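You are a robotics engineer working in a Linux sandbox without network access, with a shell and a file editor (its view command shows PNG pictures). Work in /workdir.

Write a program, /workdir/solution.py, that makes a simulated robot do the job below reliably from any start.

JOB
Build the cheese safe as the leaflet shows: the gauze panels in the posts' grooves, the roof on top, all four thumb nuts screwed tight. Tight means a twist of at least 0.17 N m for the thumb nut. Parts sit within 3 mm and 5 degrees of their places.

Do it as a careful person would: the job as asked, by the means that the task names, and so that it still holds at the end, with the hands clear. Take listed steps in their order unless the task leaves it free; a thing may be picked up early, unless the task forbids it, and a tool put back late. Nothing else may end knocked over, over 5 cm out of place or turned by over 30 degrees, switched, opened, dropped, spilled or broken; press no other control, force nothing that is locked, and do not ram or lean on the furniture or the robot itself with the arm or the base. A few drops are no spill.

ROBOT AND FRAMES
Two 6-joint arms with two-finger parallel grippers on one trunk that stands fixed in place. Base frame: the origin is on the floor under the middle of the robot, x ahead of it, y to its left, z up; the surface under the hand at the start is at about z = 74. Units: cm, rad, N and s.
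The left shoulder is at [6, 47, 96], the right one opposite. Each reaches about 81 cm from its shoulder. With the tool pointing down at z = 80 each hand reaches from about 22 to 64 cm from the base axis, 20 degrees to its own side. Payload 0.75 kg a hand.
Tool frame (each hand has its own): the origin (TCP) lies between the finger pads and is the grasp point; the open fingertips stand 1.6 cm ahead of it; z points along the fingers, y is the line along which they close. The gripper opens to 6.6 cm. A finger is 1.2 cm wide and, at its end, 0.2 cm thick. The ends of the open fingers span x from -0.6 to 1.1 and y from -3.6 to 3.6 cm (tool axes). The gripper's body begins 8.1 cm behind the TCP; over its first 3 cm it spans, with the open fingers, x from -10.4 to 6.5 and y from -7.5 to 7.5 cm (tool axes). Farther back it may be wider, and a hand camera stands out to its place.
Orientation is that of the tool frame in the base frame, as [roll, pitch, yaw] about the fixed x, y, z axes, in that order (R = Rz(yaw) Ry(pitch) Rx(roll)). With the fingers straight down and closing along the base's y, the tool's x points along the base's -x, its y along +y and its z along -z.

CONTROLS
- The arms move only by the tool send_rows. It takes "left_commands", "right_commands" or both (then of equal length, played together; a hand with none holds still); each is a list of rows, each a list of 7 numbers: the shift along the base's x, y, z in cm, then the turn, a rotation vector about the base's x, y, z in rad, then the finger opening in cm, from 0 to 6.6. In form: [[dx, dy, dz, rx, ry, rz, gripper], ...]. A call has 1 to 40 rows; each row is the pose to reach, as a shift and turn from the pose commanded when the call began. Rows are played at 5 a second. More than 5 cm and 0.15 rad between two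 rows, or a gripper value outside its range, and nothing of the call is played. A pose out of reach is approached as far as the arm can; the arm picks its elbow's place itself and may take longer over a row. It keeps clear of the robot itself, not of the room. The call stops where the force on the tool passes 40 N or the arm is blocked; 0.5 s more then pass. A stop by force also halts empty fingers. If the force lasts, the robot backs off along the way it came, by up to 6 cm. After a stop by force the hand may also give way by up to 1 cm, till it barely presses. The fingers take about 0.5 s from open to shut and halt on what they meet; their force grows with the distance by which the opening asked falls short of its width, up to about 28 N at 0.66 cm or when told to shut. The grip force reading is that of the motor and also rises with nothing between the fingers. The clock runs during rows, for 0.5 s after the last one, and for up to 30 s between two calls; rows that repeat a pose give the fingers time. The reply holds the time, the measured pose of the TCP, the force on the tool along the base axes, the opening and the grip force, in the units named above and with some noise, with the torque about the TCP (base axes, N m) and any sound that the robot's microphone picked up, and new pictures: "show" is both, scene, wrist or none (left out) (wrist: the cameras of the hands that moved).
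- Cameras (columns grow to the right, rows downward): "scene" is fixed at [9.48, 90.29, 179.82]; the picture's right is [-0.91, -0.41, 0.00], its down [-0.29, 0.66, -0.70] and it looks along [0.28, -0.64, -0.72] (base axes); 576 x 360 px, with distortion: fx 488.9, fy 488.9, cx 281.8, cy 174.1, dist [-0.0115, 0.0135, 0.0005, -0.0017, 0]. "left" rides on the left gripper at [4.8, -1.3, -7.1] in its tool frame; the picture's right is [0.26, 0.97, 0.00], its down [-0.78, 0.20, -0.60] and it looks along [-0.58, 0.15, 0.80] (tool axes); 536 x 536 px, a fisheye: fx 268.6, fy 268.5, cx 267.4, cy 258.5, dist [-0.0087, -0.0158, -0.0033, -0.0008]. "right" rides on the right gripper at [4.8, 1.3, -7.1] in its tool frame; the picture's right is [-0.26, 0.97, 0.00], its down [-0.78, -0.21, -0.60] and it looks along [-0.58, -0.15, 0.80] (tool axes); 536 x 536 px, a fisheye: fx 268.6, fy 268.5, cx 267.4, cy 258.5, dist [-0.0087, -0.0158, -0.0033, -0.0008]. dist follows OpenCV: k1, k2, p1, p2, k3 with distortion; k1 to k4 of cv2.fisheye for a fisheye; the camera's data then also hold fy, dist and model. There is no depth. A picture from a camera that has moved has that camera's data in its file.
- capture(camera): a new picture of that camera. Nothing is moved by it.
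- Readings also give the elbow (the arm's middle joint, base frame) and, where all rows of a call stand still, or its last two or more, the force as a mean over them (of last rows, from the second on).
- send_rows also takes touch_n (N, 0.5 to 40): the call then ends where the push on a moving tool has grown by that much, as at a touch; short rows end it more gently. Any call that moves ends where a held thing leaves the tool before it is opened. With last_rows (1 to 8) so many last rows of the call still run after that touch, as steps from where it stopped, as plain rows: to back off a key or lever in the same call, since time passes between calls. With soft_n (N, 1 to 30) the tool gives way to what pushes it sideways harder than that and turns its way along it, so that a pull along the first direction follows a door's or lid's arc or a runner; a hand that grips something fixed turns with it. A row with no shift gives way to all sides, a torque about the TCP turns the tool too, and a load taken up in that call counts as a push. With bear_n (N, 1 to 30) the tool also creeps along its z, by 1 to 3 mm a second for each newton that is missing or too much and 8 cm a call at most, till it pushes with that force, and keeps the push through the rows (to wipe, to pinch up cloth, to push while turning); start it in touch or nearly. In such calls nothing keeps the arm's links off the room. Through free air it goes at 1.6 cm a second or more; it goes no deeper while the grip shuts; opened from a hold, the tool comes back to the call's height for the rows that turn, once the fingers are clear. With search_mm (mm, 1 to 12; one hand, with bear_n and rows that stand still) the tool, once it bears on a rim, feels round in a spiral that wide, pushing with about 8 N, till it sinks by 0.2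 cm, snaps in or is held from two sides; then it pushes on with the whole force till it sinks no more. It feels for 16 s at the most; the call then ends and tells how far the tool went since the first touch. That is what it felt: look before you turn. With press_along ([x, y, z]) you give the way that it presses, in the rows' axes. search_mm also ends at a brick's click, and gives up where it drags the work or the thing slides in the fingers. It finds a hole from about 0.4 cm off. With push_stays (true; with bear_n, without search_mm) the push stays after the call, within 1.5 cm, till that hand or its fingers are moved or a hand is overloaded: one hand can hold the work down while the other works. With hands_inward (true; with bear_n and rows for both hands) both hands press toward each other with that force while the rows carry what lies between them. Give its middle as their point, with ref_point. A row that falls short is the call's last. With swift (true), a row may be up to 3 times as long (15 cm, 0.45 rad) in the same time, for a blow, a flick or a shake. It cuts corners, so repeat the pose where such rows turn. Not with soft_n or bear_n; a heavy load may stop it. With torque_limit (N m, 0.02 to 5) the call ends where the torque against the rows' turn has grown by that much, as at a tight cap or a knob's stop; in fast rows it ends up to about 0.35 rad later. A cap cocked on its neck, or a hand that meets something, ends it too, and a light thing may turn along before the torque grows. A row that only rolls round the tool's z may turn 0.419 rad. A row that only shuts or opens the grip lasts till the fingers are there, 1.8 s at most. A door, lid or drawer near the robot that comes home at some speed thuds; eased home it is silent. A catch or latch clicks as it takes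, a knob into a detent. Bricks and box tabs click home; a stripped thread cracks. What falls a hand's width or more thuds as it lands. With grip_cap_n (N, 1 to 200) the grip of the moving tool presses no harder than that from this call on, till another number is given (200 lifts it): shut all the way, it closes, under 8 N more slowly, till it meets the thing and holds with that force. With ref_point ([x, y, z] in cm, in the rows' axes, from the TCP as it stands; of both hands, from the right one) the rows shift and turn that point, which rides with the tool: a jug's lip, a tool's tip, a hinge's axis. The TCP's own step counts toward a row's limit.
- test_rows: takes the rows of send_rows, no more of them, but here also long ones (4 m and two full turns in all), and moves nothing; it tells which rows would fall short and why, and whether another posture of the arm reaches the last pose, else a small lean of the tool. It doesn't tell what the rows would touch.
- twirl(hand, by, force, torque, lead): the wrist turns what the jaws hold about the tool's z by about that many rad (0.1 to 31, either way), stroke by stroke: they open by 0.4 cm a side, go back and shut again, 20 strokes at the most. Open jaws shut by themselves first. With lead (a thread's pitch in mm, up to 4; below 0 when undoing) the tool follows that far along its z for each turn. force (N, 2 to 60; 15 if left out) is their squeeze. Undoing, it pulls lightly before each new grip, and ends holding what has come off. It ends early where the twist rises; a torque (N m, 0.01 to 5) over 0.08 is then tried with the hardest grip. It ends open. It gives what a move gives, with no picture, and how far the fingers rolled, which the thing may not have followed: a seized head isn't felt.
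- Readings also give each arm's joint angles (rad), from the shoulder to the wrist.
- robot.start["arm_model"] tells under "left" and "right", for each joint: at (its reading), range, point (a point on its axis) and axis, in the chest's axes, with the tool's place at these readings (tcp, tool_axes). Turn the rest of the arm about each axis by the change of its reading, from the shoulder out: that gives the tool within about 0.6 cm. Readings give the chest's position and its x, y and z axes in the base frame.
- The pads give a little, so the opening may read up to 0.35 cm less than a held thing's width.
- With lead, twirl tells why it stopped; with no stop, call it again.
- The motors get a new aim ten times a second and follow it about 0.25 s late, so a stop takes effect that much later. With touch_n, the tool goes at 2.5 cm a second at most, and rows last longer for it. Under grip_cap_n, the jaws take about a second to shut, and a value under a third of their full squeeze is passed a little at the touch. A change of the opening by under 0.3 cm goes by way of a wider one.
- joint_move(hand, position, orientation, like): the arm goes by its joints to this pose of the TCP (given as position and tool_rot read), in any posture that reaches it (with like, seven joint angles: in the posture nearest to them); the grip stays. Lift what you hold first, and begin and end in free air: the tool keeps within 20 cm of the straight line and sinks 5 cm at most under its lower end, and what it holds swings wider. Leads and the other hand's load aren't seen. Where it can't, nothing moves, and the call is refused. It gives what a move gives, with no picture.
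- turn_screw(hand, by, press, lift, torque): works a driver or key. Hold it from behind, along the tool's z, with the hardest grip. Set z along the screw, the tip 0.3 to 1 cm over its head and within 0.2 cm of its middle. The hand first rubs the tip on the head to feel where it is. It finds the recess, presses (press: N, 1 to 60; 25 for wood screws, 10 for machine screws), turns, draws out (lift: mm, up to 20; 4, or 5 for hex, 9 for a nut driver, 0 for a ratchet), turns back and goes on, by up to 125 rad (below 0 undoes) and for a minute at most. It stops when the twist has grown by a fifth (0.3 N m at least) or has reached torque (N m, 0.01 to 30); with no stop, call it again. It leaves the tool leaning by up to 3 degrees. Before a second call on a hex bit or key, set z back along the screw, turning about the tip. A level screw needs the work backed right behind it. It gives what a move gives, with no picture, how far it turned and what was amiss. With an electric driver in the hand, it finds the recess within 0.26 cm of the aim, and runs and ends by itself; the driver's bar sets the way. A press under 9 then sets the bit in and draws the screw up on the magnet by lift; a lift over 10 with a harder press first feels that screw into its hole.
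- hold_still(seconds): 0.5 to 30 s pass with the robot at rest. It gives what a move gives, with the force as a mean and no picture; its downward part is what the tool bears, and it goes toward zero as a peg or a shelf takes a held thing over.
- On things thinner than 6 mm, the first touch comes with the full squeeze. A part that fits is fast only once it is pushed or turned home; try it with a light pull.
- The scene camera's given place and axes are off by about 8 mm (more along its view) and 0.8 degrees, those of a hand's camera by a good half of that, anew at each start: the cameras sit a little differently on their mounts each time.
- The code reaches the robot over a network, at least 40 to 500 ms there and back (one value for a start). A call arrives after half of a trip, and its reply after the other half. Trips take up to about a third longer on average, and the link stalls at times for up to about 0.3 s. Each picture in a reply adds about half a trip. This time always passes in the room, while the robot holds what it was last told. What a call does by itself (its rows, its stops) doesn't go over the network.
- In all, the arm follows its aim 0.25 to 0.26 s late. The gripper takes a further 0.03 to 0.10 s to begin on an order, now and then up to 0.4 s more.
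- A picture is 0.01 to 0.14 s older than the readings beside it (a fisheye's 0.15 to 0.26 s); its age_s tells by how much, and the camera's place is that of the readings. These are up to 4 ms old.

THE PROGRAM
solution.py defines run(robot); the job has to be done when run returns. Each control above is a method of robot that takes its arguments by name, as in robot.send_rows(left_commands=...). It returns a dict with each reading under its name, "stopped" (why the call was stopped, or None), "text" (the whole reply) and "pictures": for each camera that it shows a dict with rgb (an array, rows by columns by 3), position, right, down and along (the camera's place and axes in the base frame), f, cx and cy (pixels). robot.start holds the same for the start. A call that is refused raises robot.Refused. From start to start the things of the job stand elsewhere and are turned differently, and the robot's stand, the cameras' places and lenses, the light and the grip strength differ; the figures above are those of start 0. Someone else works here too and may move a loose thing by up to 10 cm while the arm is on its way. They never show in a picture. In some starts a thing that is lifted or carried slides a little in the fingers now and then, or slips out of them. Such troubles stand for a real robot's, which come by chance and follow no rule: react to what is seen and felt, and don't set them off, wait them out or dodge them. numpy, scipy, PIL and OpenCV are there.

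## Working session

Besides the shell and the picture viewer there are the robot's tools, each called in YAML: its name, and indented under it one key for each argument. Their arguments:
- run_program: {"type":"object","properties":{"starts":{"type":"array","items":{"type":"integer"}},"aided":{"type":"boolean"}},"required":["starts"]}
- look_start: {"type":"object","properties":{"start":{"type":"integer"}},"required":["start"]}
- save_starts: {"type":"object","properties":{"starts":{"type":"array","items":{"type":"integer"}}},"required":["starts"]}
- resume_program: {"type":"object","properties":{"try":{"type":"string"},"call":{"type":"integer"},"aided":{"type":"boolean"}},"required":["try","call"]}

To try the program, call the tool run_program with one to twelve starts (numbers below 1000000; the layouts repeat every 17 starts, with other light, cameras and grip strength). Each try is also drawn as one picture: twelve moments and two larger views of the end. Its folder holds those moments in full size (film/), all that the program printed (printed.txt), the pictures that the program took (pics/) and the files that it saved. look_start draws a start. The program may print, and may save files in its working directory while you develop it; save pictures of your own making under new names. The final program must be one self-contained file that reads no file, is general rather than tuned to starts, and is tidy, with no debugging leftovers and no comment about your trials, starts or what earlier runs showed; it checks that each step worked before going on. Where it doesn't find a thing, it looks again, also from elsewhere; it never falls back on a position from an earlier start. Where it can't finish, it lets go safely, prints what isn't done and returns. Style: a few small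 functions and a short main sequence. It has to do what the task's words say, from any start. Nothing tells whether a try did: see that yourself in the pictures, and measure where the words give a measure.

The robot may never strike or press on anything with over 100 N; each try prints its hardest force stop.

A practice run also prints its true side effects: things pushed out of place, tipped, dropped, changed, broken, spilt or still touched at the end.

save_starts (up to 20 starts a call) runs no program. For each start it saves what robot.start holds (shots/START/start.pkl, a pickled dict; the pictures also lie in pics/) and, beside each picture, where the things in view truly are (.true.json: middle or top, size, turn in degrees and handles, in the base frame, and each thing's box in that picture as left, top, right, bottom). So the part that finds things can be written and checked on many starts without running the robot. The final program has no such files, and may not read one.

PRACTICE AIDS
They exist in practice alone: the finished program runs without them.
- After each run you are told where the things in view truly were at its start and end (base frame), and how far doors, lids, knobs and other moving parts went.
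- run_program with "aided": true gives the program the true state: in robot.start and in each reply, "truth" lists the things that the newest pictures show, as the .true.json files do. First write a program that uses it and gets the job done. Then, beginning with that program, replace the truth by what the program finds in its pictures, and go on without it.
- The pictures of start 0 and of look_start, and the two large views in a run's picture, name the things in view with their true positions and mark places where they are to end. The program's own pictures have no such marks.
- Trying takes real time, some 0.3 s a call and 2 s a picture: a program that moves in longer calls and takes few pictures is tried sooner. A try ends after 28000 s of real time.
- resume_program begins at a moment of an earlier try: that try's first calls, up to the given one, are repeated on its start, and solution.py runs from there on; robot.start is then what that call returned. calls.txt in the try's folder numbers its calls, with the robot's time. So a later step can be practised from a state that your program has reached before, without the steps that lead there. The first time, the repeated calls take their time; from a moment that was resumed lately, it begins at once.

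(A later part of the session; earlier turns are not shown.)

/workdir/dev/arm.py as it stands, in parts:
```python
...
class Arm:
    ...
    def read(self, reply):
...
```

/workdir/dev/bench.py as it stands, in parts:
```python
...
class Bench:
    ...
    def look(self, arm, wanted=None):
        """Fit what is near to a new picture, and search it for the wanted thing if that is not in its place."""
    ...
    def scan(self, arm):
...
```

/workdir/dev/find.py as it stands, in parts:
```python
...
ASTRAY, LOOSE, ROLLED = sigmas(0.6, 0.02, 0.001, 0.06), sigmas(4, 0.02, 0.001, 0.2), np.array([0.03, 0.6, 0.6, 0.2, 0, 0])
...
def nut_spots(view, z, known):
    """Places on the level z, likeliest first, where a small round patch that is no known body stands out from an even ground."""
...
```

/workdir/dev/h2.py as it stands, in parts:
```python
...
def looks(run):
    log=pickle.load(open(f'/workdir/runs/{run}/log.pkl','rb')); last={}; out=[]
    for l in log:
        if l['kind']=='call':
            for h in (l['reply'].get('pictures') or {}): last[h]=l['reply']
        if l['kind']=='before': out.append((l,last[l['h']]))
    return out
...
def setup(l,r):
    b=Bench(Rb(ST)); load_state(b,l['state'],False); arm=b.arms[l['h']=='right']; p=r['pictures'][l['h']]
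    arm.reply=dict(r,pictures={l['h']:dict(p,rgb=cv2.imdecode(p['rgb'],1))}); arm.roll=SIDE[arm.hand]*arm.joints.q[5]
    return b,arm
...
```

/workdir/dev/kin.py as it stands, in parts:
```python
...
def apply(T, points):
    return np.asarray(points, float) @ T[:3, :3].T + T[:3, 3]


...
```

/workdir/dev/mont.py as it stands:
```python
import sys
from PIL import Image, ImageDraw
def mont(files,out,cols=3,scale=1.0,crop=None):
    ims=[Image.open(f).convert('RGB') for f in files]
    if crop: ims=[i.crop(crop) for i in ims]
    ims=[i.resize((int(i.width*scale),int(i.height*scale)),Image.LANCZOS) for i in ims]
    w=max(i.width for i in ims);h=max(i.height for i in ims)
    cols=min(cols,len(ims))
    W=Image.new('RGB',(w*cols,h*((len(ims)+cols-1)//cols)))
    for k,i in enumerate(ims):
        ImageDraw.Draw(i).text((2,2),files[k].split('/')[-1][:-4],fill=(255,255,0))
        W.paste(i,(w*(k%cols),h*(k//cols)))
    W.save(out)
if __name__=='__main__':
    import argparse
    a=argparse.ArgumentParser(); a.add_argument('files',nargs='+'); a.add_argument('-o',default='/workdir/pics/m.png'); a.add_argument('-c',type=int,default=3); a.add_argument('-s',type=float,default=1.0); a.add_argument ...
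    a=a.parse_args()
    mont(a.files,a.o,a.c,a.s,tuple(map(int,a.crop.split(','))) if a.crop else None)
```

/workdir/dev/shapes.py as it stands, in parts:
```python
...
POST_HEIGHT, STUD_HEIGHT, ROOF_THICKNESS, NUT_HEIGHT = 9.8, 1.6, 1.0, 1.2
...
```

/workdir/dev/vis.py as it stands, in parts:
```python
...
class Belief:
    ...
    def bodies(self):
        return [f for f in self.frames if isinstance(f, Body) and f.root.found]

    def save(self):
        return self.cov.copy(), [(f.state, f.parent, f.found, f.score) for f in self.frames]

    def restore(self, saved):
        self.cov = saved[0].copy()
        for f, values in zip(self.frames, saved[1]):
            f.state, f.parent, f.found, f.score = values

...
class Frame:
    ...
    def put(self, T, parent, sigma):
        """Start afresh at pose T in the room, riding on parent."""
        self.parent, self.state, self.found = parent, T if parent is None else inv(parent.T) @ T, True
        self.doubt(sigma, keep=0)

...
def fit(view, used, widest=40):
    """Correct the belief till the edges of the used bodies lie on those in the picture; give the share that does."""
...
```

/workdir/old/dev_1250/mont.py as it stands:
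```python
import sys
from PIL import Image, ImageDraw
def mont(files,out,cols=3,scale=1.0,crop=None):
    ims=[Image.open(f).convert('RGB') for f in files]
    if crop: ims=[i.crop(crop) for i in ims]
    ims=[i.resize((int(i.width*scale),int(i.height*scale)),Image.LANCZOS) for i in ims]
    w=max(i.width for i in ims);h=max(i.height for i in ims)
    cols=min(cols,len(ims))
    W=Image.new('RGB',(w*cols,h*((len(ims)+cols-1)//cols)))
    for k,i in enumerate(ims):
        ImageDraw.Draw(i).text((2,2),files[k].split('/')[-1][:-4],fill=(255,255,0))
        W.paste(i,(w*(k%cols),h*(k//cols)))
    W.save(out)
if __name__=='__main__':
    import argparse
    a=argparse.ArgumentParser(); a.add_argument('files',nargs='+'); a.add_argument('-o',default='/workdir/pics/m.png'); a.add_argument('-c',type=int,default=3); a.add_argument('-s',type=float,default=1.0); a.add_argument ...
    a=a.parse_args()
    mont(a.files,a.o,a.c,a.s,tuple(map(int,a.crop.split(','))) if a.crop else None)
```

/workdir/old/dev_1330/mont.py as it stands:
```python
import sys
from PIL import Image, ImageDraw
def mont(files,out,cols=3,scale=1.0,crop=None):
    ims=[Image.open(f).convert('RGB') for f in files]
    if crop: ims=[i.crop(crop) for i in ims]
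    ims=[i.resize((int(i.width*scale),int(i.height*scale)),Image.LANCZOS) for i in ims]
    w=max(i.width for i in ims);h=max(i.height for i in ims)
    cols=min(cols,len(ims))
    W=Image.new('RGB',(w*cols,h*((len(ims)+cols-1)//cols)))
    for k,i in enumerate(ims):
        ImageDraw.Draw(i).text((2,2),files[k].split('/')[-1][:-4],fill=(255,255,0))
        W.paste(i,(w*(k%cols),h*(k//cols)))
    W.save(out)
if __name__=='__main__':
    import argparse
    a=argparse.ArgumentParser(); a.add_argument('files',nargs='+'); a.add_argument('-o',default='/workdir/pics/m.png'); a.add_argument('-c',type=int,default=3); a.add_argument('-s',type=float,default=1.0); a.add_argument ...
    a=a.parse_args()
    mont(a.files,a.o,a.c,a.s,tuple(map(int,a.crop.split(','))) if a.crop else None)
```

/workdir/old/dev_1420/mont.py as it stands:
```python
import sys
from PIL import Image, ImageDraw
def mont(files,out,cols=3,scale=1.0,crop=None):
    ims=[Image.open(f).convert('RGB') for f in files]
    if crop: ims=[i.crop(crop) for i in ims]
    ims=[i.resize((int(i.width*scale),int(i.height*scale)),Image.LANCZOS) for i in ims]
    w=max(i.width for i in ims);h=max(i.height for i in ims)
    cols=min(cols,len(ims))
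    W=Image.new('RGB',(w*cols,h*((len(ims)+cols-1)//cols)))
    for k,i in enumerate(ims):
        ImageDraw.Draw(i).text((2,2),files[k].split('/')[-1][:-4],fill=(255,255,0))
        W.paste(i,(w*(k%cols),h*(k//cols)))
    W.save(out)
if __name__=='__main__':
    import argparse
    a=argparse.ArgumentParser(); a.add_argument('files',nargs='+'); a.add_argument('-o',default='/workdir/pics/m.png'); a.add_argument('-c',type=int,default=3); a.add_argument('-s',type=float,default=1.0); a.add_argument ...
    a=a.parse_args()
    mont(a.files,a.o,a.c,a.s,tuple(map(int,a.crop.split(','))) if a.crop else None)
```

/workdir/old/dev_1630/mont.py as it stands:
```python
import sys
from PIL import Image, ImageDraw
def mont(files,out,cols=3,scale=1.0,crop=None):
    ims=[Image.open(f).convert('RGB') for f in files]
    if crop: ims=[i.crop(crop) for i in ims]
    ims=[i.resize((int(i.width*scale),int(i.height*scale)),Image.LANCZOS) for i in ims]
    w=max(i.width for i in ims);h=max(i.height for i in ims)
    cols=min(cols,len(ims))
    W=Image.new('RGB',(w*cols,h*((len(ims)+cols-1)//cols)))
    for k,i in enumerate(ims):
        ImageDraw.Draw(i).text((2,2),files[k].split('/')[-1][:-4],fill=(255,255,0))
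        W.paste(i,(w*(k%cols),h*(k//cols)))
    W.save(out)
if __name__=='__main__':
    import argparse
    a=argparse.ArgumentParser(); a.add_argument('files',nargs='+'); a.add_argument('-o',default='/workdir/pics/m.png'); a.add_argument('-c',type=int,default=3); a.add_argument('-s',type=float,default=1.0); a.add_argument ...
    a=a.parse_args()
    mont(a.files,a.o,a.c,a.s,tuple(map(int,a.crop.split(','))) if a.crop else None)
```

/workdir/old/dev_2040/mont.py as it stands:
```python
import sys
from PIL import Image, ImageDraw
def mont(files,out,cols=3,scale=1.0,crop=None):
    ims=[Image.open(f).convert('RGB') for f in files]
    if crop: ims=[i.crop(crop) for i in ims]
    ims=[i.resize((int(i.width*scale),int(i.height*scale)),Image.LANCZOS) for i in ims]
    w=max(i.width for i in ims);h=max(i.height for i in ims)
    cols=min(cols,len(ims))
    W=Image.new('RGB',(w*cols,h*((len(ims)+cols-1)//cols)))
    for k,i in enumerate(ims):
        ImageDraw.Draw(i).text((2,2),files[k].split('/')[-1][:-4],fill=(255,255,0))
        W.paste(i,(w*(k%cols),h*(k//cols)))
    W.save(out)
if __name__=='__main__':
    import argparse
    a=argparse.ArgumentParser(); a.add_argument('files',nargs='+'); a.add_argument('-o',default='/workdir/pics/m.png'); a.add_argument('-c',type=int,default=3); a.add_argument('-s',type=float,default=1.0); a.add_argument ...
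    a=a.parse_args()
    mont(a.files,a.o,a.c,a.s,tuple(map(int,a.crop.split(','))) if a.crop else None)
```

```bash
cd /workdir && awk '/INJECT flip/{p=1} p' runs/039_start150/trace.txt | awk '{c=substr($1,2)+0} c<=232' | grep -vE "stroke|regrip|STATE" | sed -E 's/ post \[.*//; s/in hand.*lean/lean/; s/\(base[^)]*roof/(..roof/' | cut -c1-150 | grep -vE "view [lr] fing [0-9.]+ *$" | head -120
```

```text
c125 t414 INJECT flip; to roof: True fell before False
c125 t414 route nut 14.63 right lean 47.00 [ 50. -35.  74.] False
c127 t422   view r fing 0.97 (..roof:0.05/61) (nut:0.83/82) (nut:0.65/20) (nut:0.84/76)
c129 t426 pick nut right [-0.01 -0.06 -0.06|5 0 1] 2.33
c131 t431   STOP stopped in row 11 (right hand): the held thing left the tool; the commanded pose is now the measured one
c131 t431   SOUND heard: thud | stopped in row 11 (right hand): the held thing left the tool; the commanded pose is now the measured one
c131 t431 SLIPPED
c134 t436   view r fing 0.95 (..roof:0.89/96) (nut:0.76/46) LOST(nut:0.00/45)
c135 t438   view r fing 0.95 (..roof:0.89/96) (nut:0.76/46) LOST(nut:0.00/45)
c135 t438   view r fing 0.95 (..roof:0.89/96) () (roof:0.89/96) (post holder:0.00/56) () (nut:0.77/44) (nut:0.76/46) LOST(nut:0.00/45)
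c137 t446   view l fing 0.89 (post:1.00/10 post:0.40/10 post:0.90/10 roof:0.96/178) (post holder:0.91/125) (panel holder:0.99/135)
c137 t446   view l fing 0.89 (post:1.00/10 post:0.40/10 post:0.90/10 roof:0.96/178) (panel holder:0.99/135) (roof:0.96/178) (post holder:0.91/125) () 
c138 t449   view l fing 0.96 LOST() (post holder:0.92/108) (panel holder:0.63/82) (nut:0.74/43)
c138 t449   view l fing 0.96 () (panel holder:0.63/82) () (post holder:0.92/108) (nut:0.74/43) () () LOST(nut:0.00/45)
c139 t455   view l fing 0.93 (..roof:0.90/50) (post holder:0.74/89) (panel holder:0.80/120)
c139 t455   view l fing 0.93 (..roof:0.90/50) (panel holder:0.80/120) (roof:0.90/50) (post holder:0.74/89) () () () LOST(nut:0.00/41)
c141 t463   view r fing 1.00 (..roof:0.95/86) (nut:0.80/44) (nut:0.85/46)
c141 t463   view r fing 1.00 (..roof:0.95/86) () (roof:0.95/86) () () (nut:0.80/44) (nut:0.85/46) (nut:0.82/44)
c141 t463 route nut 6.20 right lean 30.00 [27.11 11.75 86.82] True
c142 t470   view r fing 0.96 (..roof:0.81/54) (nut:0.74/70) LOST() (nut:0.71/86)
c144 t474 pick nut right [-0.05 -0.21 0.00|5 -1 -5] 2.40
c146 t480   view r fing 0.80 (post:0.00/4 roof:0.67/83) (post holder:0.84/31) (panel holder:1.00/43) (nut:0.81/94)
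c146 t480 at nut [0.02 -0.09 1.75|-0 4 5] 1.76 lean 30 0.81 2.40 [1.9, 5.0, 5.4]
c146 t480    true nut [([27.0, 11.9, 89.1], -65.0, 180)]
c147 t483   view r fing 0.82 (post:0.09/9 roof:0.74/91) (post holder:0.73/15) (panel holder:1.00/16) (nut:0.82/97)
c147 t483 at nut [0.03 0.02 0.01|-2 4 2] 0.01 lean 30 0.82 2.40 [2.4, 4.2, 8.2]
c147 t483    true nut [([26.9, 12.0, 87.4], -65.0, 180)]
c149 t488   view r fing 0.98 (post:0.50/10 post:0.75/12 roof:0.77/118 nut:0.76/76) (post holder:0.92/65) (panel holder:1.00/75)
c149 t488 placed [0.01 0.04 0.00|-0 0 -2094] 0.76 76
c149 t488    true nut [([26.9, 12.0, 87.4], -65.0, 180)]
c149 t488 INJECT done
c149 t488 route nut 7.71 right lean 0.00 [35.51 -3.   87.41] True
c150 t492   view r fing 1.00 (base:0.70/63 post:0.00/30 panel:0.00/13) (nut:0.80/64) (nut:0.75/84)
c152 t496 pick nut right [0.04 0.05 0.06|0 3 -1] 2.37
c154 t501   view r fing 0.87 (..roof:0.61/181 nut:0.80/3) LOST() (nut:0.69/104)
c154 t501 at nut [-0.13 0.11 3.71|0 -7 -6] 3.72 lean 0 0.69 2.37 [0.7, 0.9, 4.3]
c154 t501    true nut [([35.2, -2.8, 91.7], -174.0, 0)]
c156 t516   view r fing 0.89 (..roof:0.77/158) LOST() (nut:0.56/104)
c156 t516 at nut [0.06 -0.03 -0.04|1 -2 2] -0.04 lean 1 0.56 2.37 [7.9, 12.7, 16.8]
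c156 t516    true nut [([35.4, -2.6, 87.9], -172.0, 1)]
c159 t524   view r fing 0.86 (post:0.30/10 roof:0.87/122 nut:0.00/7 nut:0.84/62) LOST()
c159 t524 placed [-0.01 -0.11 -0.10|0 0 -1047] 0.84 62
c159 t524    true nut [([35.3, -2.8, 87.9], 45.0, 0)]
c160 t530   view r fing 1.00 (..roof:0.79/107 nut:0.80/10 nut:0.70/84) LOST()
c167 t554 TWIST [] 16.71
c169 t557   view r fing 0.87 (post:0.50/10 roof:0.86/122 nut:0.00/5 nut:0.79/66) LOST()
c169 t557 placed [0.03 -0.03 -0.32|0 -0 -0] 0.79 66
c169 t557    true nut [([35.3, -2.8, 87.7], -42.0, 0)]
c169 t557 route nut 7.62 left lean 0.00 [22.9   0.46 87.42] True
c171 t566   view l fing 0.93 (..roof:0.72/200 nut:0.75/41 nut:0.00/73) (post holder:0.99/112) (panel holder:0.99/139)
c173 t571 pick nut left [-0.10 -0.04 -0.01|-2 -4 -1] 2.24
c175 t576   view l fing 1.00 (..roof:0.62/157) LOST() (nut:0.77/70)
c175 t576 at nut [0.16 -0.02 3.58|8 -14 -2] 3.59 lean 1 0.77 2.24 [2.2, -3.7, 5.1]
c175 t576    true nut [([22.7, 0.7, 91.6], -97.0, 179)]
c177 t592   view l fing 0.96 (..roof:0.85/154) LOST() (nut:0.77/78)
c177 t592 at nut [0.00 0.06 -0.58|9 -20 3] -0.56 lean 3 0.77 2.24 [3.3, -7.2, 9.6]
c177 t592    true nut [([22.7, 0.6, 87.4], -97.0, 180)]
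c178 t595   view l fing 0.97 (..roof:0.82/164) LOST() (nut:0.85/78)
c178 t595 at nut [0.12 0.08 0.68|4 -5 4] 0.68 lean 3 0.85 2.24 [6.0, -19.7, -1.3]
c178 t595    true nut [([22.7, 0.7, 88.6], -97.0, 179)]
c180 t609   view l fing 0.97 (post:0.00/17 post:0.00/6 post:0.16/10 roof:0.90/147) LOST() (nut:0.79/77)
c180 t609 at nut [0.06 0.00 -0.53|4 -0 0] -0.52 lean 4 0.79 2.24 [1.2, -3.3, 12.3]
c180 t609    true nut [([22.7, 0.6, 87.4], -97.0, 178)]
c180 t609 MISFIT
c181 t614   view l fing 0.83 (post:0.00/8 post:0.57/10 roof:0.86/183) (post holder:0.97/102) (panel holder:0.96/114) (nut:0.81/77)
c181 t614 at nut [0.18 -0.17 1.64|-3 -3 -4] 1.65 lean 4 0.81 2.24 [0.9, -3.6, 6.1]
c181 t614    true nut [([26.8, 11.7, 89.0], -67.0, 178)]
c182 t618   view l fing 0.91 (post:0.00/18 post:0.64/10 roof:0.91/168) (post holder:0.97/98) (panel holder:0.97/96) (nut:0.81/77)
c182 t618 at nut [-0.01 -0.05 0.08|2 2 0] 0.08 lean 4 0.81 2.24 [0.7, -3.9, 12.1]
c182 t618    true nut [([26.7, 11.8, 87.4], -67.0, 178)]
c184 t624   view l fing 0.92 (..roof:0.70/232 nut:0.73/42 nut:0.25/54) (post holder:0.92/113) (panel holder:0.98/128)
c184 t624 placed [0.05 -0.05 0.00|0 0 0] 0.73 42
c184 t624    true nut [([26.8, 11.8, 87.4], -67.0, 180)]
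c184 t624 route nut 14.41 right lean 47.04 [ 40. -25.  74.] False
c186 t634   view r fing 0.96 (..roof:0.82/281 nut:0.85/79 nut:0.57/44) (post holder:0.99/86) (panel holder:1.00/64)
c188 t638 pick nut right [0.08 0.11 0.08|0 -1 -1] 2.35
c190 t642   STOP stopped in row 9 (right hand): the held thing left the tool; the commanded pose is now the measured one
c190 t642 SLIPPED
c193 t648   view r fing 0.96 (..roof:0.96/150 nut:0.80/45) (post holder:0.98/84) (panel holder:1.00/30)
c194 t649   view r fing 0.96 (..roof:0.93/150 nut:0.58/45) (post holder:0.98/84) (panel holder:1.00/30)
c194 t649   view r fing 0.96 (..roof:0.93/150 nut:0.58/45) (panel holder:1.00/30) (roof:0.93/150 nut:0.58/45) (post holder:0.98/84) () LOST(nut:0.85/7
c196 t657   view l fing 0.81 (post:0.70/10 post:0.90/10 roof:0.92/172 nut:0.67/46) (post holder:0.92/124) (panel holder:0.99/139)
c196 t657   view l fing 0.81 (post:0.70/10 post:0.90/10 roof:0.92/172 nut:0.67/46) (panel holder:0.99/139) (roof:0.92/172 nut:0.67/46) (post holder:0.
c197 t661   view l fing 1.00 LOST() (post holder:0.92/108) (panel holder:0.63/84) (nut:0.73/44)
c197 t661   view l fing 1.00 () (panel holder:0.63/84) () (post holder:0.92/108) (nut:0.73/44) LOST(nut:0.85/42) () ()
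c198 t667   view l fing 0.87 (..roof:0.93/91 nut:0.52/44) (post holder:0.69/118) (panel holder:0.78/127)
c198 t667   view l fing 0.87 (..roof:0.93/91 nut:0.52/44) (panel holder:0.78/127) (roof:0.93/91 nut:0.52/44) (post holder:0.69/118) () LOST(nut:0.85/5
c200 t676   view r fing 1.00 (..roof:0.97/73 nut:0.81/48) (nut:0.83/46)
c200 t676   view r fing 1.00 (..roof:0.97/73 nut:0.81/48) () (roof:0.97/73 nut:0.81/48) () () LOST(nut:0.85/47) (nut:0.83/46) (nut:0.81/48)
c201 t679   view r fing 1.00 LOST() (nut:0.93/44)
c201 t679   view r fing 1.00 () () () () () LOST(nut:0.85/47) (nut:0.93/44) ()
c202 t685   view r fing 0.96 (..roof:0.69/147 nut:0.72/40) () (roof:0.69/147 nut:0.72/40) (post holder:0.75/61) () LOST(nut:0.85/47) () (nut:0.72/40)
c204 t694   view l fing 0.97 (post holder:0.98/100) LOST()
c204 t694   view l fing 0.97 () (panel holder:0.94/48) () (post holder:0.98/100) () LOST(nut:0.85/44) () ()
c205 t698   view l fing 0.99 (..roof:0.79/131 nut:0.59/41) (post holder:0.84/32) (panel holder:0.33/146)
c205 t698   view l fing 0.99 (..roof:0.79/131 nut:0.59/41) (panel holder:0.33/146) (roof:0.79/131 nut:0.59/41) (post holder:0.84/32) () (nut:0.63/37) 
c205 t698 route nut 149.74 left lean 43.00 [35. 55. 74.] False
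c206 t703   view l fing 0.97 (..roof:0.90/31) (post holder:1.00/25) (panel holder:0.38/52) LOST(nut:0.00/20)
c207 t708   view l fing 0.83 (post:0.30/10 post:0.60/10 roof:0.94/172 nut:0.78/46) (post holder:0.77/43) (panel holder:0.33/126)
c207 t708   view l fing 0.83 (post:0.30/10 post:0.60/10 roof:0.94/172 nut:0.78/46) (panel holder:0.33/126) (roof:0.94/172 nut:0.78/46) (post holder:0.
c208 t712   view l fing 1.00 LOST() (post holder:0.77/43) (panel holder:0.44/87) (nut:0.75/44)
c208 t712   view l fing 1.00 () (panel holder:0.44/87) () (post holder:0.77/43) (nut:0.75/44) LOST(nut:0.00/45) () ()
c209 t717   view l fing 0.87 (..roof:0.99/90 nut:0.55/44) (post holder:0.80/30) (panel holder:0.34/116)
c209 t717   view l fing 0.87 (..roof:0.99/90 nut:0.55/44) (panel holder:0.34/116) (roof:0.99/90 nut:0.55/44) (post holder:0.80/30) () LOST(nut:0.00/47
c211 t727   view r fing 1.00 (..roof:0.93/75 nut:0.79/48) (nut:0.85/46)
c211 t727   view r fing 1.00 (..roof:0.93/75 nut:0.79/48) () (roof:0.93/75 nut:0.79/48) () () LOST(nut:0.00/47) (nut:0.85/46) (nut:0.79/48)
c212 t730   view r fing 1.00 LOST() (nut:0.82/44)
c212 t730   view r fing 1.00 () () () () () LOST(nut:0.00/47) (nut:0.82/44) ()
c213 t736   view r fing 0.96 (..roof:0.73/130 nut:0.70/40) (panel holder:0.62/34) (roof:0.73/130 nut:0.70/40) (post holder:1.00/17) () LOST(nut:0.00/4
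c215 t745   view l fing 0.96 (post holder:0.95/58) (panel holder:0.94/48)
c215 t745   view l fing 0.96 () (panel holder:0.94/48) () (post holder:0.95/58) () LOST(nut:0.00/52) () ()
c216 t749   view l fing 0.96 (..roof:0.76/136 nut:0.58/36) (post holder:0.91/33) (panel holder:0.34/146)
c216 t749   view l fing 0.96 (..roof:0.76/136 nut:0.58/36) (panel holder:0.34/146) (roof:0.76/136 nut:0.58/36) (post holder:0.91/33) () (nut:0.65/31) 
c216 t749 route nut 109.78 left lean 137.00 [40. 55. 74.] False
c217 t754   view l fing 0.96 (..roof:0.97/31) (post holder:1.00/25) (panel holder:0.32/65) LOST(nut:0.00/20)
c218 t758   view l fing 0.81 (post:0.50/10 post:0.70/10 roof:0.91/171 nut:0.78/45) (post holder:0.72/43) (panel holder:0.32/127)
c218 t758 FALLEN [27.31 10.08 86.81] 0.73
c218 t758   view l fing 0.81 (post:0.50/10 post:0.70/10 roof:0.91/171 nut:0.73/48 nut:0.78/45) (panel holder:0.32/127) (roof:0.91/171 nut:0.73/48 nut:
c218 t758 route nut 7.83 left lean 0.00 [22.88  0.37 87.41] True
c219 t762   view l fing 0.91 (..roof:0.66/166 nut:0.78/73) (post holder:0.95/20) LOST(panel holder:0.00/122)
```

```bash
cd /workdir && grep -B6 -A6 "STOP" runs/039_start153/trace.txt | grep -vE "stroke|regrip" | cut -c1-200 | head -20; grep -n "STOP" runs/039_start153/trace.txt | cut -c1-200;  awk '{c=substr($1,2)+0} c>=336 && c<=345' runs/039_start153/trace.txt | cut -c1-220
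```

```text
c138 t450   view r fing 1.00 LOST() LOST() LOST() (roof:0.39/71)
c139 t451   view l fing 0.50 (base:0.70/145 post:0.19/22 post:0.77/41 post:0.44/60 panel:0.29/21 panel:0.52/108) (post holder:0.91/107) (panel holder:1.00/117) (roof:0.77/227)
c139 t451 at roof [-0.28 0.07 0.94|0 99 11] 2.01 in hand [ 0.26 -0.16  2.98] lean 36 0.77 1.75 [9.1, 11.5, 9.9]
c140 t455   view r fing 1.00 LOST() LOST() LOST() LOST(roof:0.00/89)
c141 t458   view l fing 0.50 (base:0.66/160 post:1.00/1 post:0.76/33 post:0.74/58 post:0.64/64 panel:0.00/5 panel:0.56/28 panel:0.56/169) (post holder:0.92/107) (panel holder:1.00/117) (roof:0.78/239)
c141 t458 at roof [0.35 0.14 2.63|-2 -13 -14] 2.78 in hand [ 0.3  -0.15  3.04] lean 36 0.78 1.75 [-15.6, -27.1, -4.7]
c142 t462   STOP stopped in row 11 (right hand): the force on the tool passed its limit at 40 N (the readings are from after the stop); the commanded pose is now the measured one
c142 t462   view r fing 1.00 LOST() LOST() LOST() (roof:0.48/103)
c143 t464   view l fing 0.50 (base:0.66/145 post:0.54/25 post:0.85/40 post:0.37/59 panel:0.23/26 panel:0.39/98) (post holder:0.91/107) (panel holder:1.00/118) (roof:0.86/205)
c143 t464 at roof [0.18 -0.03 0.07|-2 6 -1] 0.15 in hand [ 0.35 -0.15  3.02] lean 35 0.86 1.75 [10.7, 17.8, 1.6]
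c144 t468   view r fing 1.00 LOST() LOST() LOST() (roof:0.48/101)
c145 t470   view l fing 0.50 (base:0.68/145 post:0.43/21 post:0.78/40 post:0.28/63 panel:0.10/21 panel:0.37/99) (post holder:0.92/107) (panel holder:1.00/117) (roof:0.83/212)
c145 t470 at roof [-0.17 -0.03 0.10|-6 3 0] 0.19 in hand [ 0.18 -0.17  2.99] lean 35 0.83 1.75 [-3.6, -6.6, 9.0]
--
c240 t793   view r fing 0.94 (post:0.64/14 post:0.70/10 roof:0.60/127 nut:0.76/33 nut:0.75/71) (post holder:0.47/17) (panel holder:0.96/25)
c240 t793 placed [0.12 -0.23 0.00|0 0 -524] 0.75 71
c240 t793    true nut [([32.8, 12.5, 87.4], 142.0, 0)] post [] roof [([38.7, 14.6, 87.7], -103.0, 0)]
c240 t793 route nut 7.99 left lean 0.00 [46.81 21.72 87.4 ] True
c242 t802   view l fing 0.97 (base:0.28/124 post:0.61/19 post:0.35/26 roof:0.86/252 nut:0.77/47 nut:0.69/81) (post holder:1.00/69) (panel holder:0.95/59)
c244 t806 pick nut left [-0.12 -0.04 0.02|-4 -2 2] 2.41
178:c142 t462   STOP stopped in row 11 (right hand): the force on the tool passed its limit at 40 N (the readings are from after the stop); the commanded pose is now the measured one
327:c246 t811   STOP stopped in row 11 (left hand): the held thing left the tool; the commanded pose is now the measured one
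c336 t1128 stroke 25.87 tz 0.13 roll 2.836 lead6 -14 gap 2.22 gf 32.80 tool [0.08 0.15 0.85] [0.4, 0.0, 0.2] nut ([43.2, 4.9, 87.6], 140.0) roof [([38.6, 14.6, 87.7], -103.0, 0)]
c337 t1134 regrip tz -0.05 roll -2.846 lead6 4 gap 2.33 gf 33.30 tool [0.09 0.11 1.54] [17.2, -20.7, 4.5] nut ([43.1, 4.9, 87.5], 142.0) roof [([38.6, 14.6, 87.7], -104.0, 0)]
c338 t1137 stroke 31.55 tz 0.03 roll 2.833 lead6 -17 gap 2.22 gf 33.10 tool [0.07 0.1  1.48] [1.9, -2.6, -0.5] nut ([43.1, 4.9, 87.5], 185.0) roof [([38.6, 14.6, 87.7], -104.0, 0)]
c339 t1143 regrip tz -0.05 roll -2.847 lead6 3 gap 0.00 gf 25.10 tool [ 0.18 -0.03  2.12] [8.2, -10.8, 3.3] nut ([43.1, 4.9, 87.4], 184.0) roof [([38.6, 14.5, 87.7], -103.0, 0)]
c339 t1143 TWIST [] 31.55
c343 t1153   view l fing 1.00 (post:0.22/9 roof:0.83/124 nut:0.76/45 nut:0.23/48) (post holder:1.00/75) LOST()
c344 t1154   view l fing 1.00 (post:0.33/9 roof:0.85/125 nut:0.69/45 nut:0.19/48) (post holder:1.00/75) LOST()
c344 t1154 AT STUD True False [42.96  5.18 87.09] 0.75
c344 t1154   view l fing 1.00 (post:0.33/9 roof:0.85/125 nut:0.75/43 nut:0.69/45 nut:0.19/48) (panel holder:0.00/48) (roof:0.85/125 nut:0.75/43 nut:0.69/45 nut:0.19/48) (post holder:1.00/75) (nut:0.75/43) () (nut:0.69/45
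c345 t1158   view l fing 1.00 (roof:0.84/146 nut:0.68/63 nut:0.69/18 nut:0.12/24) (post holder:0.95/62) LOST()
```

```bash
cd /workdir && cat dev/h2.py; cat dev/t46.py | head -30
```

```text
# replay harness from a dev run's log
exec(open('/workdir/dev/util.py').read())
src=open('/workdir/dev/devhead.py').read(); exec(src[src.index('def all_seats'):])
class Rb:
    def __init__(s,start): s.start=start
def looks(run):
    log=pickle.load(open(f'/workdir/runs/{run}/log.pkl','rb')); last={}; out=[]
    for l in log:
        if l['kind']=='call':
            for h in (l['reply'].get('pictures') or {}): last[h]=l['reply']
        if l['kind']=='before': out.append((l,last[l['h']]))
    return out
ST=pickle.load(open('/workdir/shots/0/start.pkl','rb'))
def setup(l,r):
    b=Bench(Rb(ST)); load_state(b,l['state'],False); arm=b.arms[l['h']=='right']; p=r['pictures'][l['h']]
    arm.reply=dict(r,pictures={l['h']:dict(p,rgb=cv2.imdecode(p['rgb'],1))}); arm.roll=SIDE[arm.hand]*arm.joints.q[5]
    return b,arm
def true(r,word,near,d=3):
    c=[np.array(x['centre']) for x in r.get('truth') or [] if word in x['name'] and np.hypot(*(np.array(x['centre'])-near)[:2])<d]
    return c[0] if c else np.full(3,np.nan)
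exec(open('/workdir/dev/h2.py').read()); np.set_printoptions(precision=2,suppress=True)
from multiprocessing import Pool
OLD=NUT
NEW=[solid(ring(0,0,0,2.18,16)+ring(0,0,0.13,2.38,16)+ring(0,0,1.07,2.38,16)+ring(0,0,1.2,2.18,16),'knurl'),
     disc(0,0,2.2,(-0.005,1.205),'brass',16),disc(0,0,0.62,(-0.01,1.21),'hole')]
MID=[OLD[0],NEW[1],NEW[2]]
def one(run):
    global NUT
    out=[];ims=[]
    for l,r in looks(run):
        NUT=OLD; b,arm=setup(l,r)
        c=[k for k,n in enumerate(b.nuts) if n.found and np.linalg.norm((n.T-arm.tool.T)[:2,3])<9]
        if not c: continue
        k=min(c,key=lambda k:np.linalg.norm((b.nuts[k].T-arm.tool.T)[:2,3])); st=b.nuts[k].stands(); held=arm.held is not None
        row=[st,held]
        for NUT in (OLD,MID,NEW):
            b,arm=setup(l,r); n=b.nuts[k]; v,_=b.look(arm); row.append(n.score); T=n.T
            if st and not held and NUT is NEW:
                u=v.pixel(apply(n.T,(0,0,.6))).astype(int); ims.append(draw(v,3,(u[0]-40,u[1]-40,u[0]+40,u[1]+40)))
            if not held and not n.parent:
                n.lose(); n.fell=True; s=find_nut(view=v,nut=n,near=np.r_[T[:2,3],74],within=3)
                row.append(0 if not s else 1 if abs(n.T[:3,2]@T[:3,2])>0.95 else -1)
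            else: row.append(9)
        out.append(row)
    return out,ims
with Pool(2) as p: R=p.map(one,[d.split('/')[-2] for d in sorted(glob.glob('/workdir/runs/038*/log.pkl'))])
A=np.concatenate([r[0] for r in R]); save(sum([r[1] for r in R],[])[:18],6)
for st in (0,1):
    for held in (0,1):
        B=A[(A[:,0]==st)&(A[:,1]==held)]; print('stands',st,'held',held,len(B),B[:,2::2].mean(0),B[:,2::2].min(0),[(int((c==1).sum()),int((c==0).sum()),int((c==-1).sum())) for c in B[:,3::2].T])
```

```bash
cd /workdir && python3 dev/mont.py runs/039_start150/v194.jpg runs/039_start150/v196.jpg runs/039_start150/v205.jpg runs/039_start150/v218.jpg -c 2 -s 0.7
```

```text
(no output)
```

View /workdir/pics/m.png

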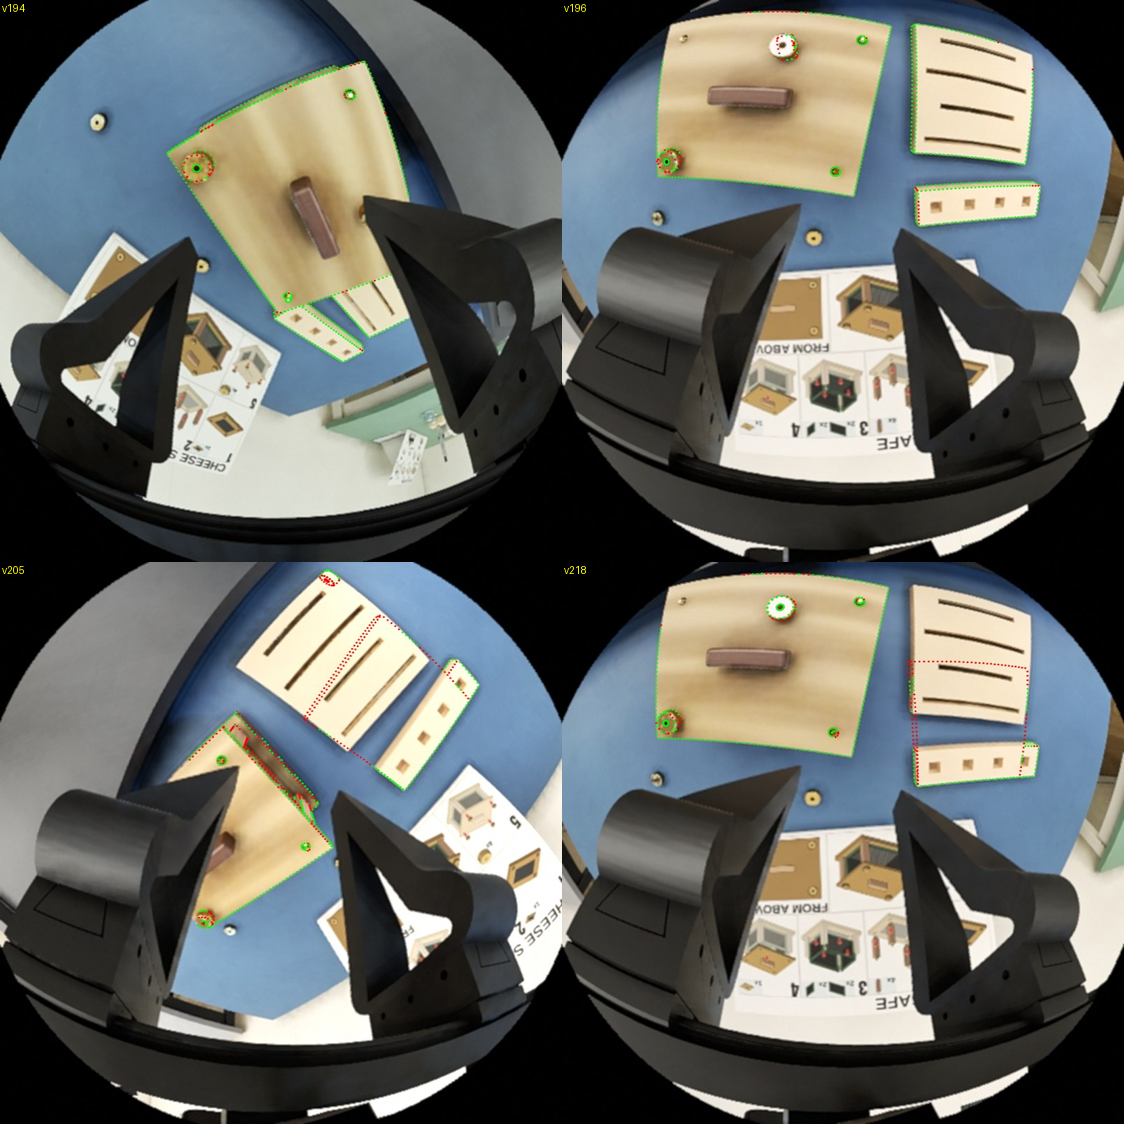

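```bash
cd /workdir && cat > dev/t48.py <<'EOF'
exec(open('/workdir/dev/h2.py').read()); np.set_printoptions(precision=2,suppress=True)
L=looks('039_start150')
for l,r in L:
    if l['call'] in (194,196,198,200,202,205,207,209,211,213,216,218):
        b,arm=setup(l,r); v,sh=b.look(arm); n=[n for n in b.nuts if not n.found]
        if not n: print(l['call'],'none missing'); continue
        n=n[0]; z=apply(b.roof.T,(0,0,ROOF_THICKNESS))[2]
        out=[]
        for like,T in nut_spots(v,z,[x for x in b.belief.bodies() if x is not n])[:4]:
            sv=b.belief.save(); n.put(T,None,LOOSE*(1,1,1,1,1,0)); s=fit(v,[n],8); p=n.T[:2,3].copy(); b.belief.restore(sv)
            out.append('like %.2f at %s -> %s %.2f'%(like,T[:2,3],p,s))
        print(l['call'],l['h'],out)
    if l['call'] in (202,204,205):
        b,arm=setup(l,r); h=b.large[1]; T0=h.T; b.scan(arm); print('   holder',T0[:2,3],h.T[:2,3],h.score,h.count)
EOF
python3 dev/t48.py; grep -n "def fit" -A62 dev/vis.py; grep -n "def keep_best" -A16 dev/vis.py; grep -n "def gap" -A10 dev/vis.py
```

```text
194 right []
196 left ['like 0.77 at [28.  10.5] -> [27.31 10.13] 0.71']
198 left []
200 right []
202 right ['like 0.52 at [34.5  3.5] -> [34.39  7.85] 0.24']
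   holder [32.26 33.39] [32.26 33.39] 0.0 0
   holder [32.26 33.39] [42.55 33.3 ] 0.9375 48
205 left []
   holder [42.52 33.38] [42.49 33.35] 0.3287671232876712 146
207 left ['like 0.76 at [28.  10.5] -> [27.51  9.89] 0.26']
209 left []
211 right []
213 right []
216 left []
218 left ['like 0.75 at [28.  10.5] -> [27.31 10.08] 0.75']
269:def fit(view, used, widest=40):
270-    """Correct the belief till the edges of the used bodies lie on those in the picture; give the share that does."""
271-    belief = view.camera.belief
272-    root = np.linalg.cholesky(belief.cov + 1e-12 * np.eye(len(belief.cov)))
273-    states, moved = [f.state for f in belief.frames], np.zeros(len(root))
274-    reach = None
275-    while reach != 3:
276-        P, uv, n, owner, change, clean = visible_edges(view, used)
277-        if len(P) < 10:
278-            return 0.0
279-        slope = np.stack([((view.pixel(P + 1e-3 * e) - uv) * n).sum(1) / 1e-3 for e in np.eye(3)], 1)
280-        lever, own = np.c_[slope, np.cross(P, slope)], view.camera.slopes()
281-        J = np.concatenate([lever[owner == i] @ ((b.slopes() - own) @ root) for i, b in enumerate(used)])
282-        reach = max(3, round(reach / 2.2)) if reach else int(np.clip(3 + 3.5 * np.sqrt((J * J).sum(1).mean()), 8, widest))
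283-        offsets, strength = edge_strength(view, uv, n, change, reach)
284-        contrast = np.linalg.norm(change, axis=1)
285-        x = rough_match(J, offsets, strength, np.clip(contrast / 0.35, 0.2, 1), moved, reach) if reach > 5 else np.zeros(len(root))
286-        for width in (2.5, 1.5, 1.0) if reach > 3 else (1.2, 0.8):
287-            k = (strength * np.exp(-0.5 * ((offsets - (J @ x)[:, None]) / (1.5 * width)) ** 2)).argmax(1)
288-            found, sure = offsets[k] if reach > 4 else exact_edge(view, uv, n, offsets[k]), strength[np.arange(len(k)), k]
289-            for _ in range(3):
290-                miss = found - J @ x
291-                weight = sure * np.where(clean, 1, 0.15) / (1 + (miss / (0.7 * width)) ** 2) ** 2
292-                H = J.T * weight @ J + np.eye(len(root))
293-                x = np.linalg.solve(H, J.T * weight @ found - moved)
294-        moved = moved + x
295-        for frame, state in zip(belief.frames, states):
296-            frame.correct(state, root[frame.cols] @ moved)
297-    belief.cov = root @ np.linalg.solve(H, root.T)
298-    good, told = (sure > 0.3) & (np.abs(miss) < 1.0), contrast > 0.15
299-    for i, body in enumerate(used):
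300-        body.count = (told & (owner == i)).sum()  # DEV
301-        body.score = good[told & (owner == i)].sum() / max((told & (owner == i)).sum(), 1)
302-    view.drawn[used[0]] = (uv + (J @ x)[:, None] * n, good, np.sqrt(moved @ moved))  # DEV
303-    return good[told].sum() / max(told.sum(), 10)
25:    def keep_best(self, trial, cases, enough):
26-        """Try each case afresh and keep what the best one leaves, if it scores enough. Gives that score, or 0."""
27-        saved = kept = self.save()
28-        best = 0.0
29-        for case in cases:
30-            score = trial(*case)
31-            if score > max(best, enough):
32-                best, kept = score, self.save()
33-            self.restore(saved)
34-        self.restore(kept)
35-        return best
36-
37-
38-def sigmas(across, up, tilt, turn):
39-    return np.array([across, across, up, tilt, tilt, turn])
40-
41-
116:    def gap(self, points):
117-        """About how far each point is from the body; below zero inside it."""
118-        P = apply(inv(self.T), points)
119-        return np.maximum.reduceat(P @ self.planes[:, :3].T + self.planes[:, 3], self.first, -1).min(-1)
120-
121-    def hit(self, origin, rays):
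122-        """Which rays come near the body; the distance, paint and surface normal where they meet it."""
123-        T = self.T
124-        o, d = apply(inv(T), origin), rays @ T[:3, :3] + 1e-12
125-        a, b = (self.points.min(0) - o) / d, (self.points.max(0) - o) / d
126-        near = np.flatnonzero(np.minimum(a, b).max(1).clip(0) <= np.maximum(a, b).min(1))
```

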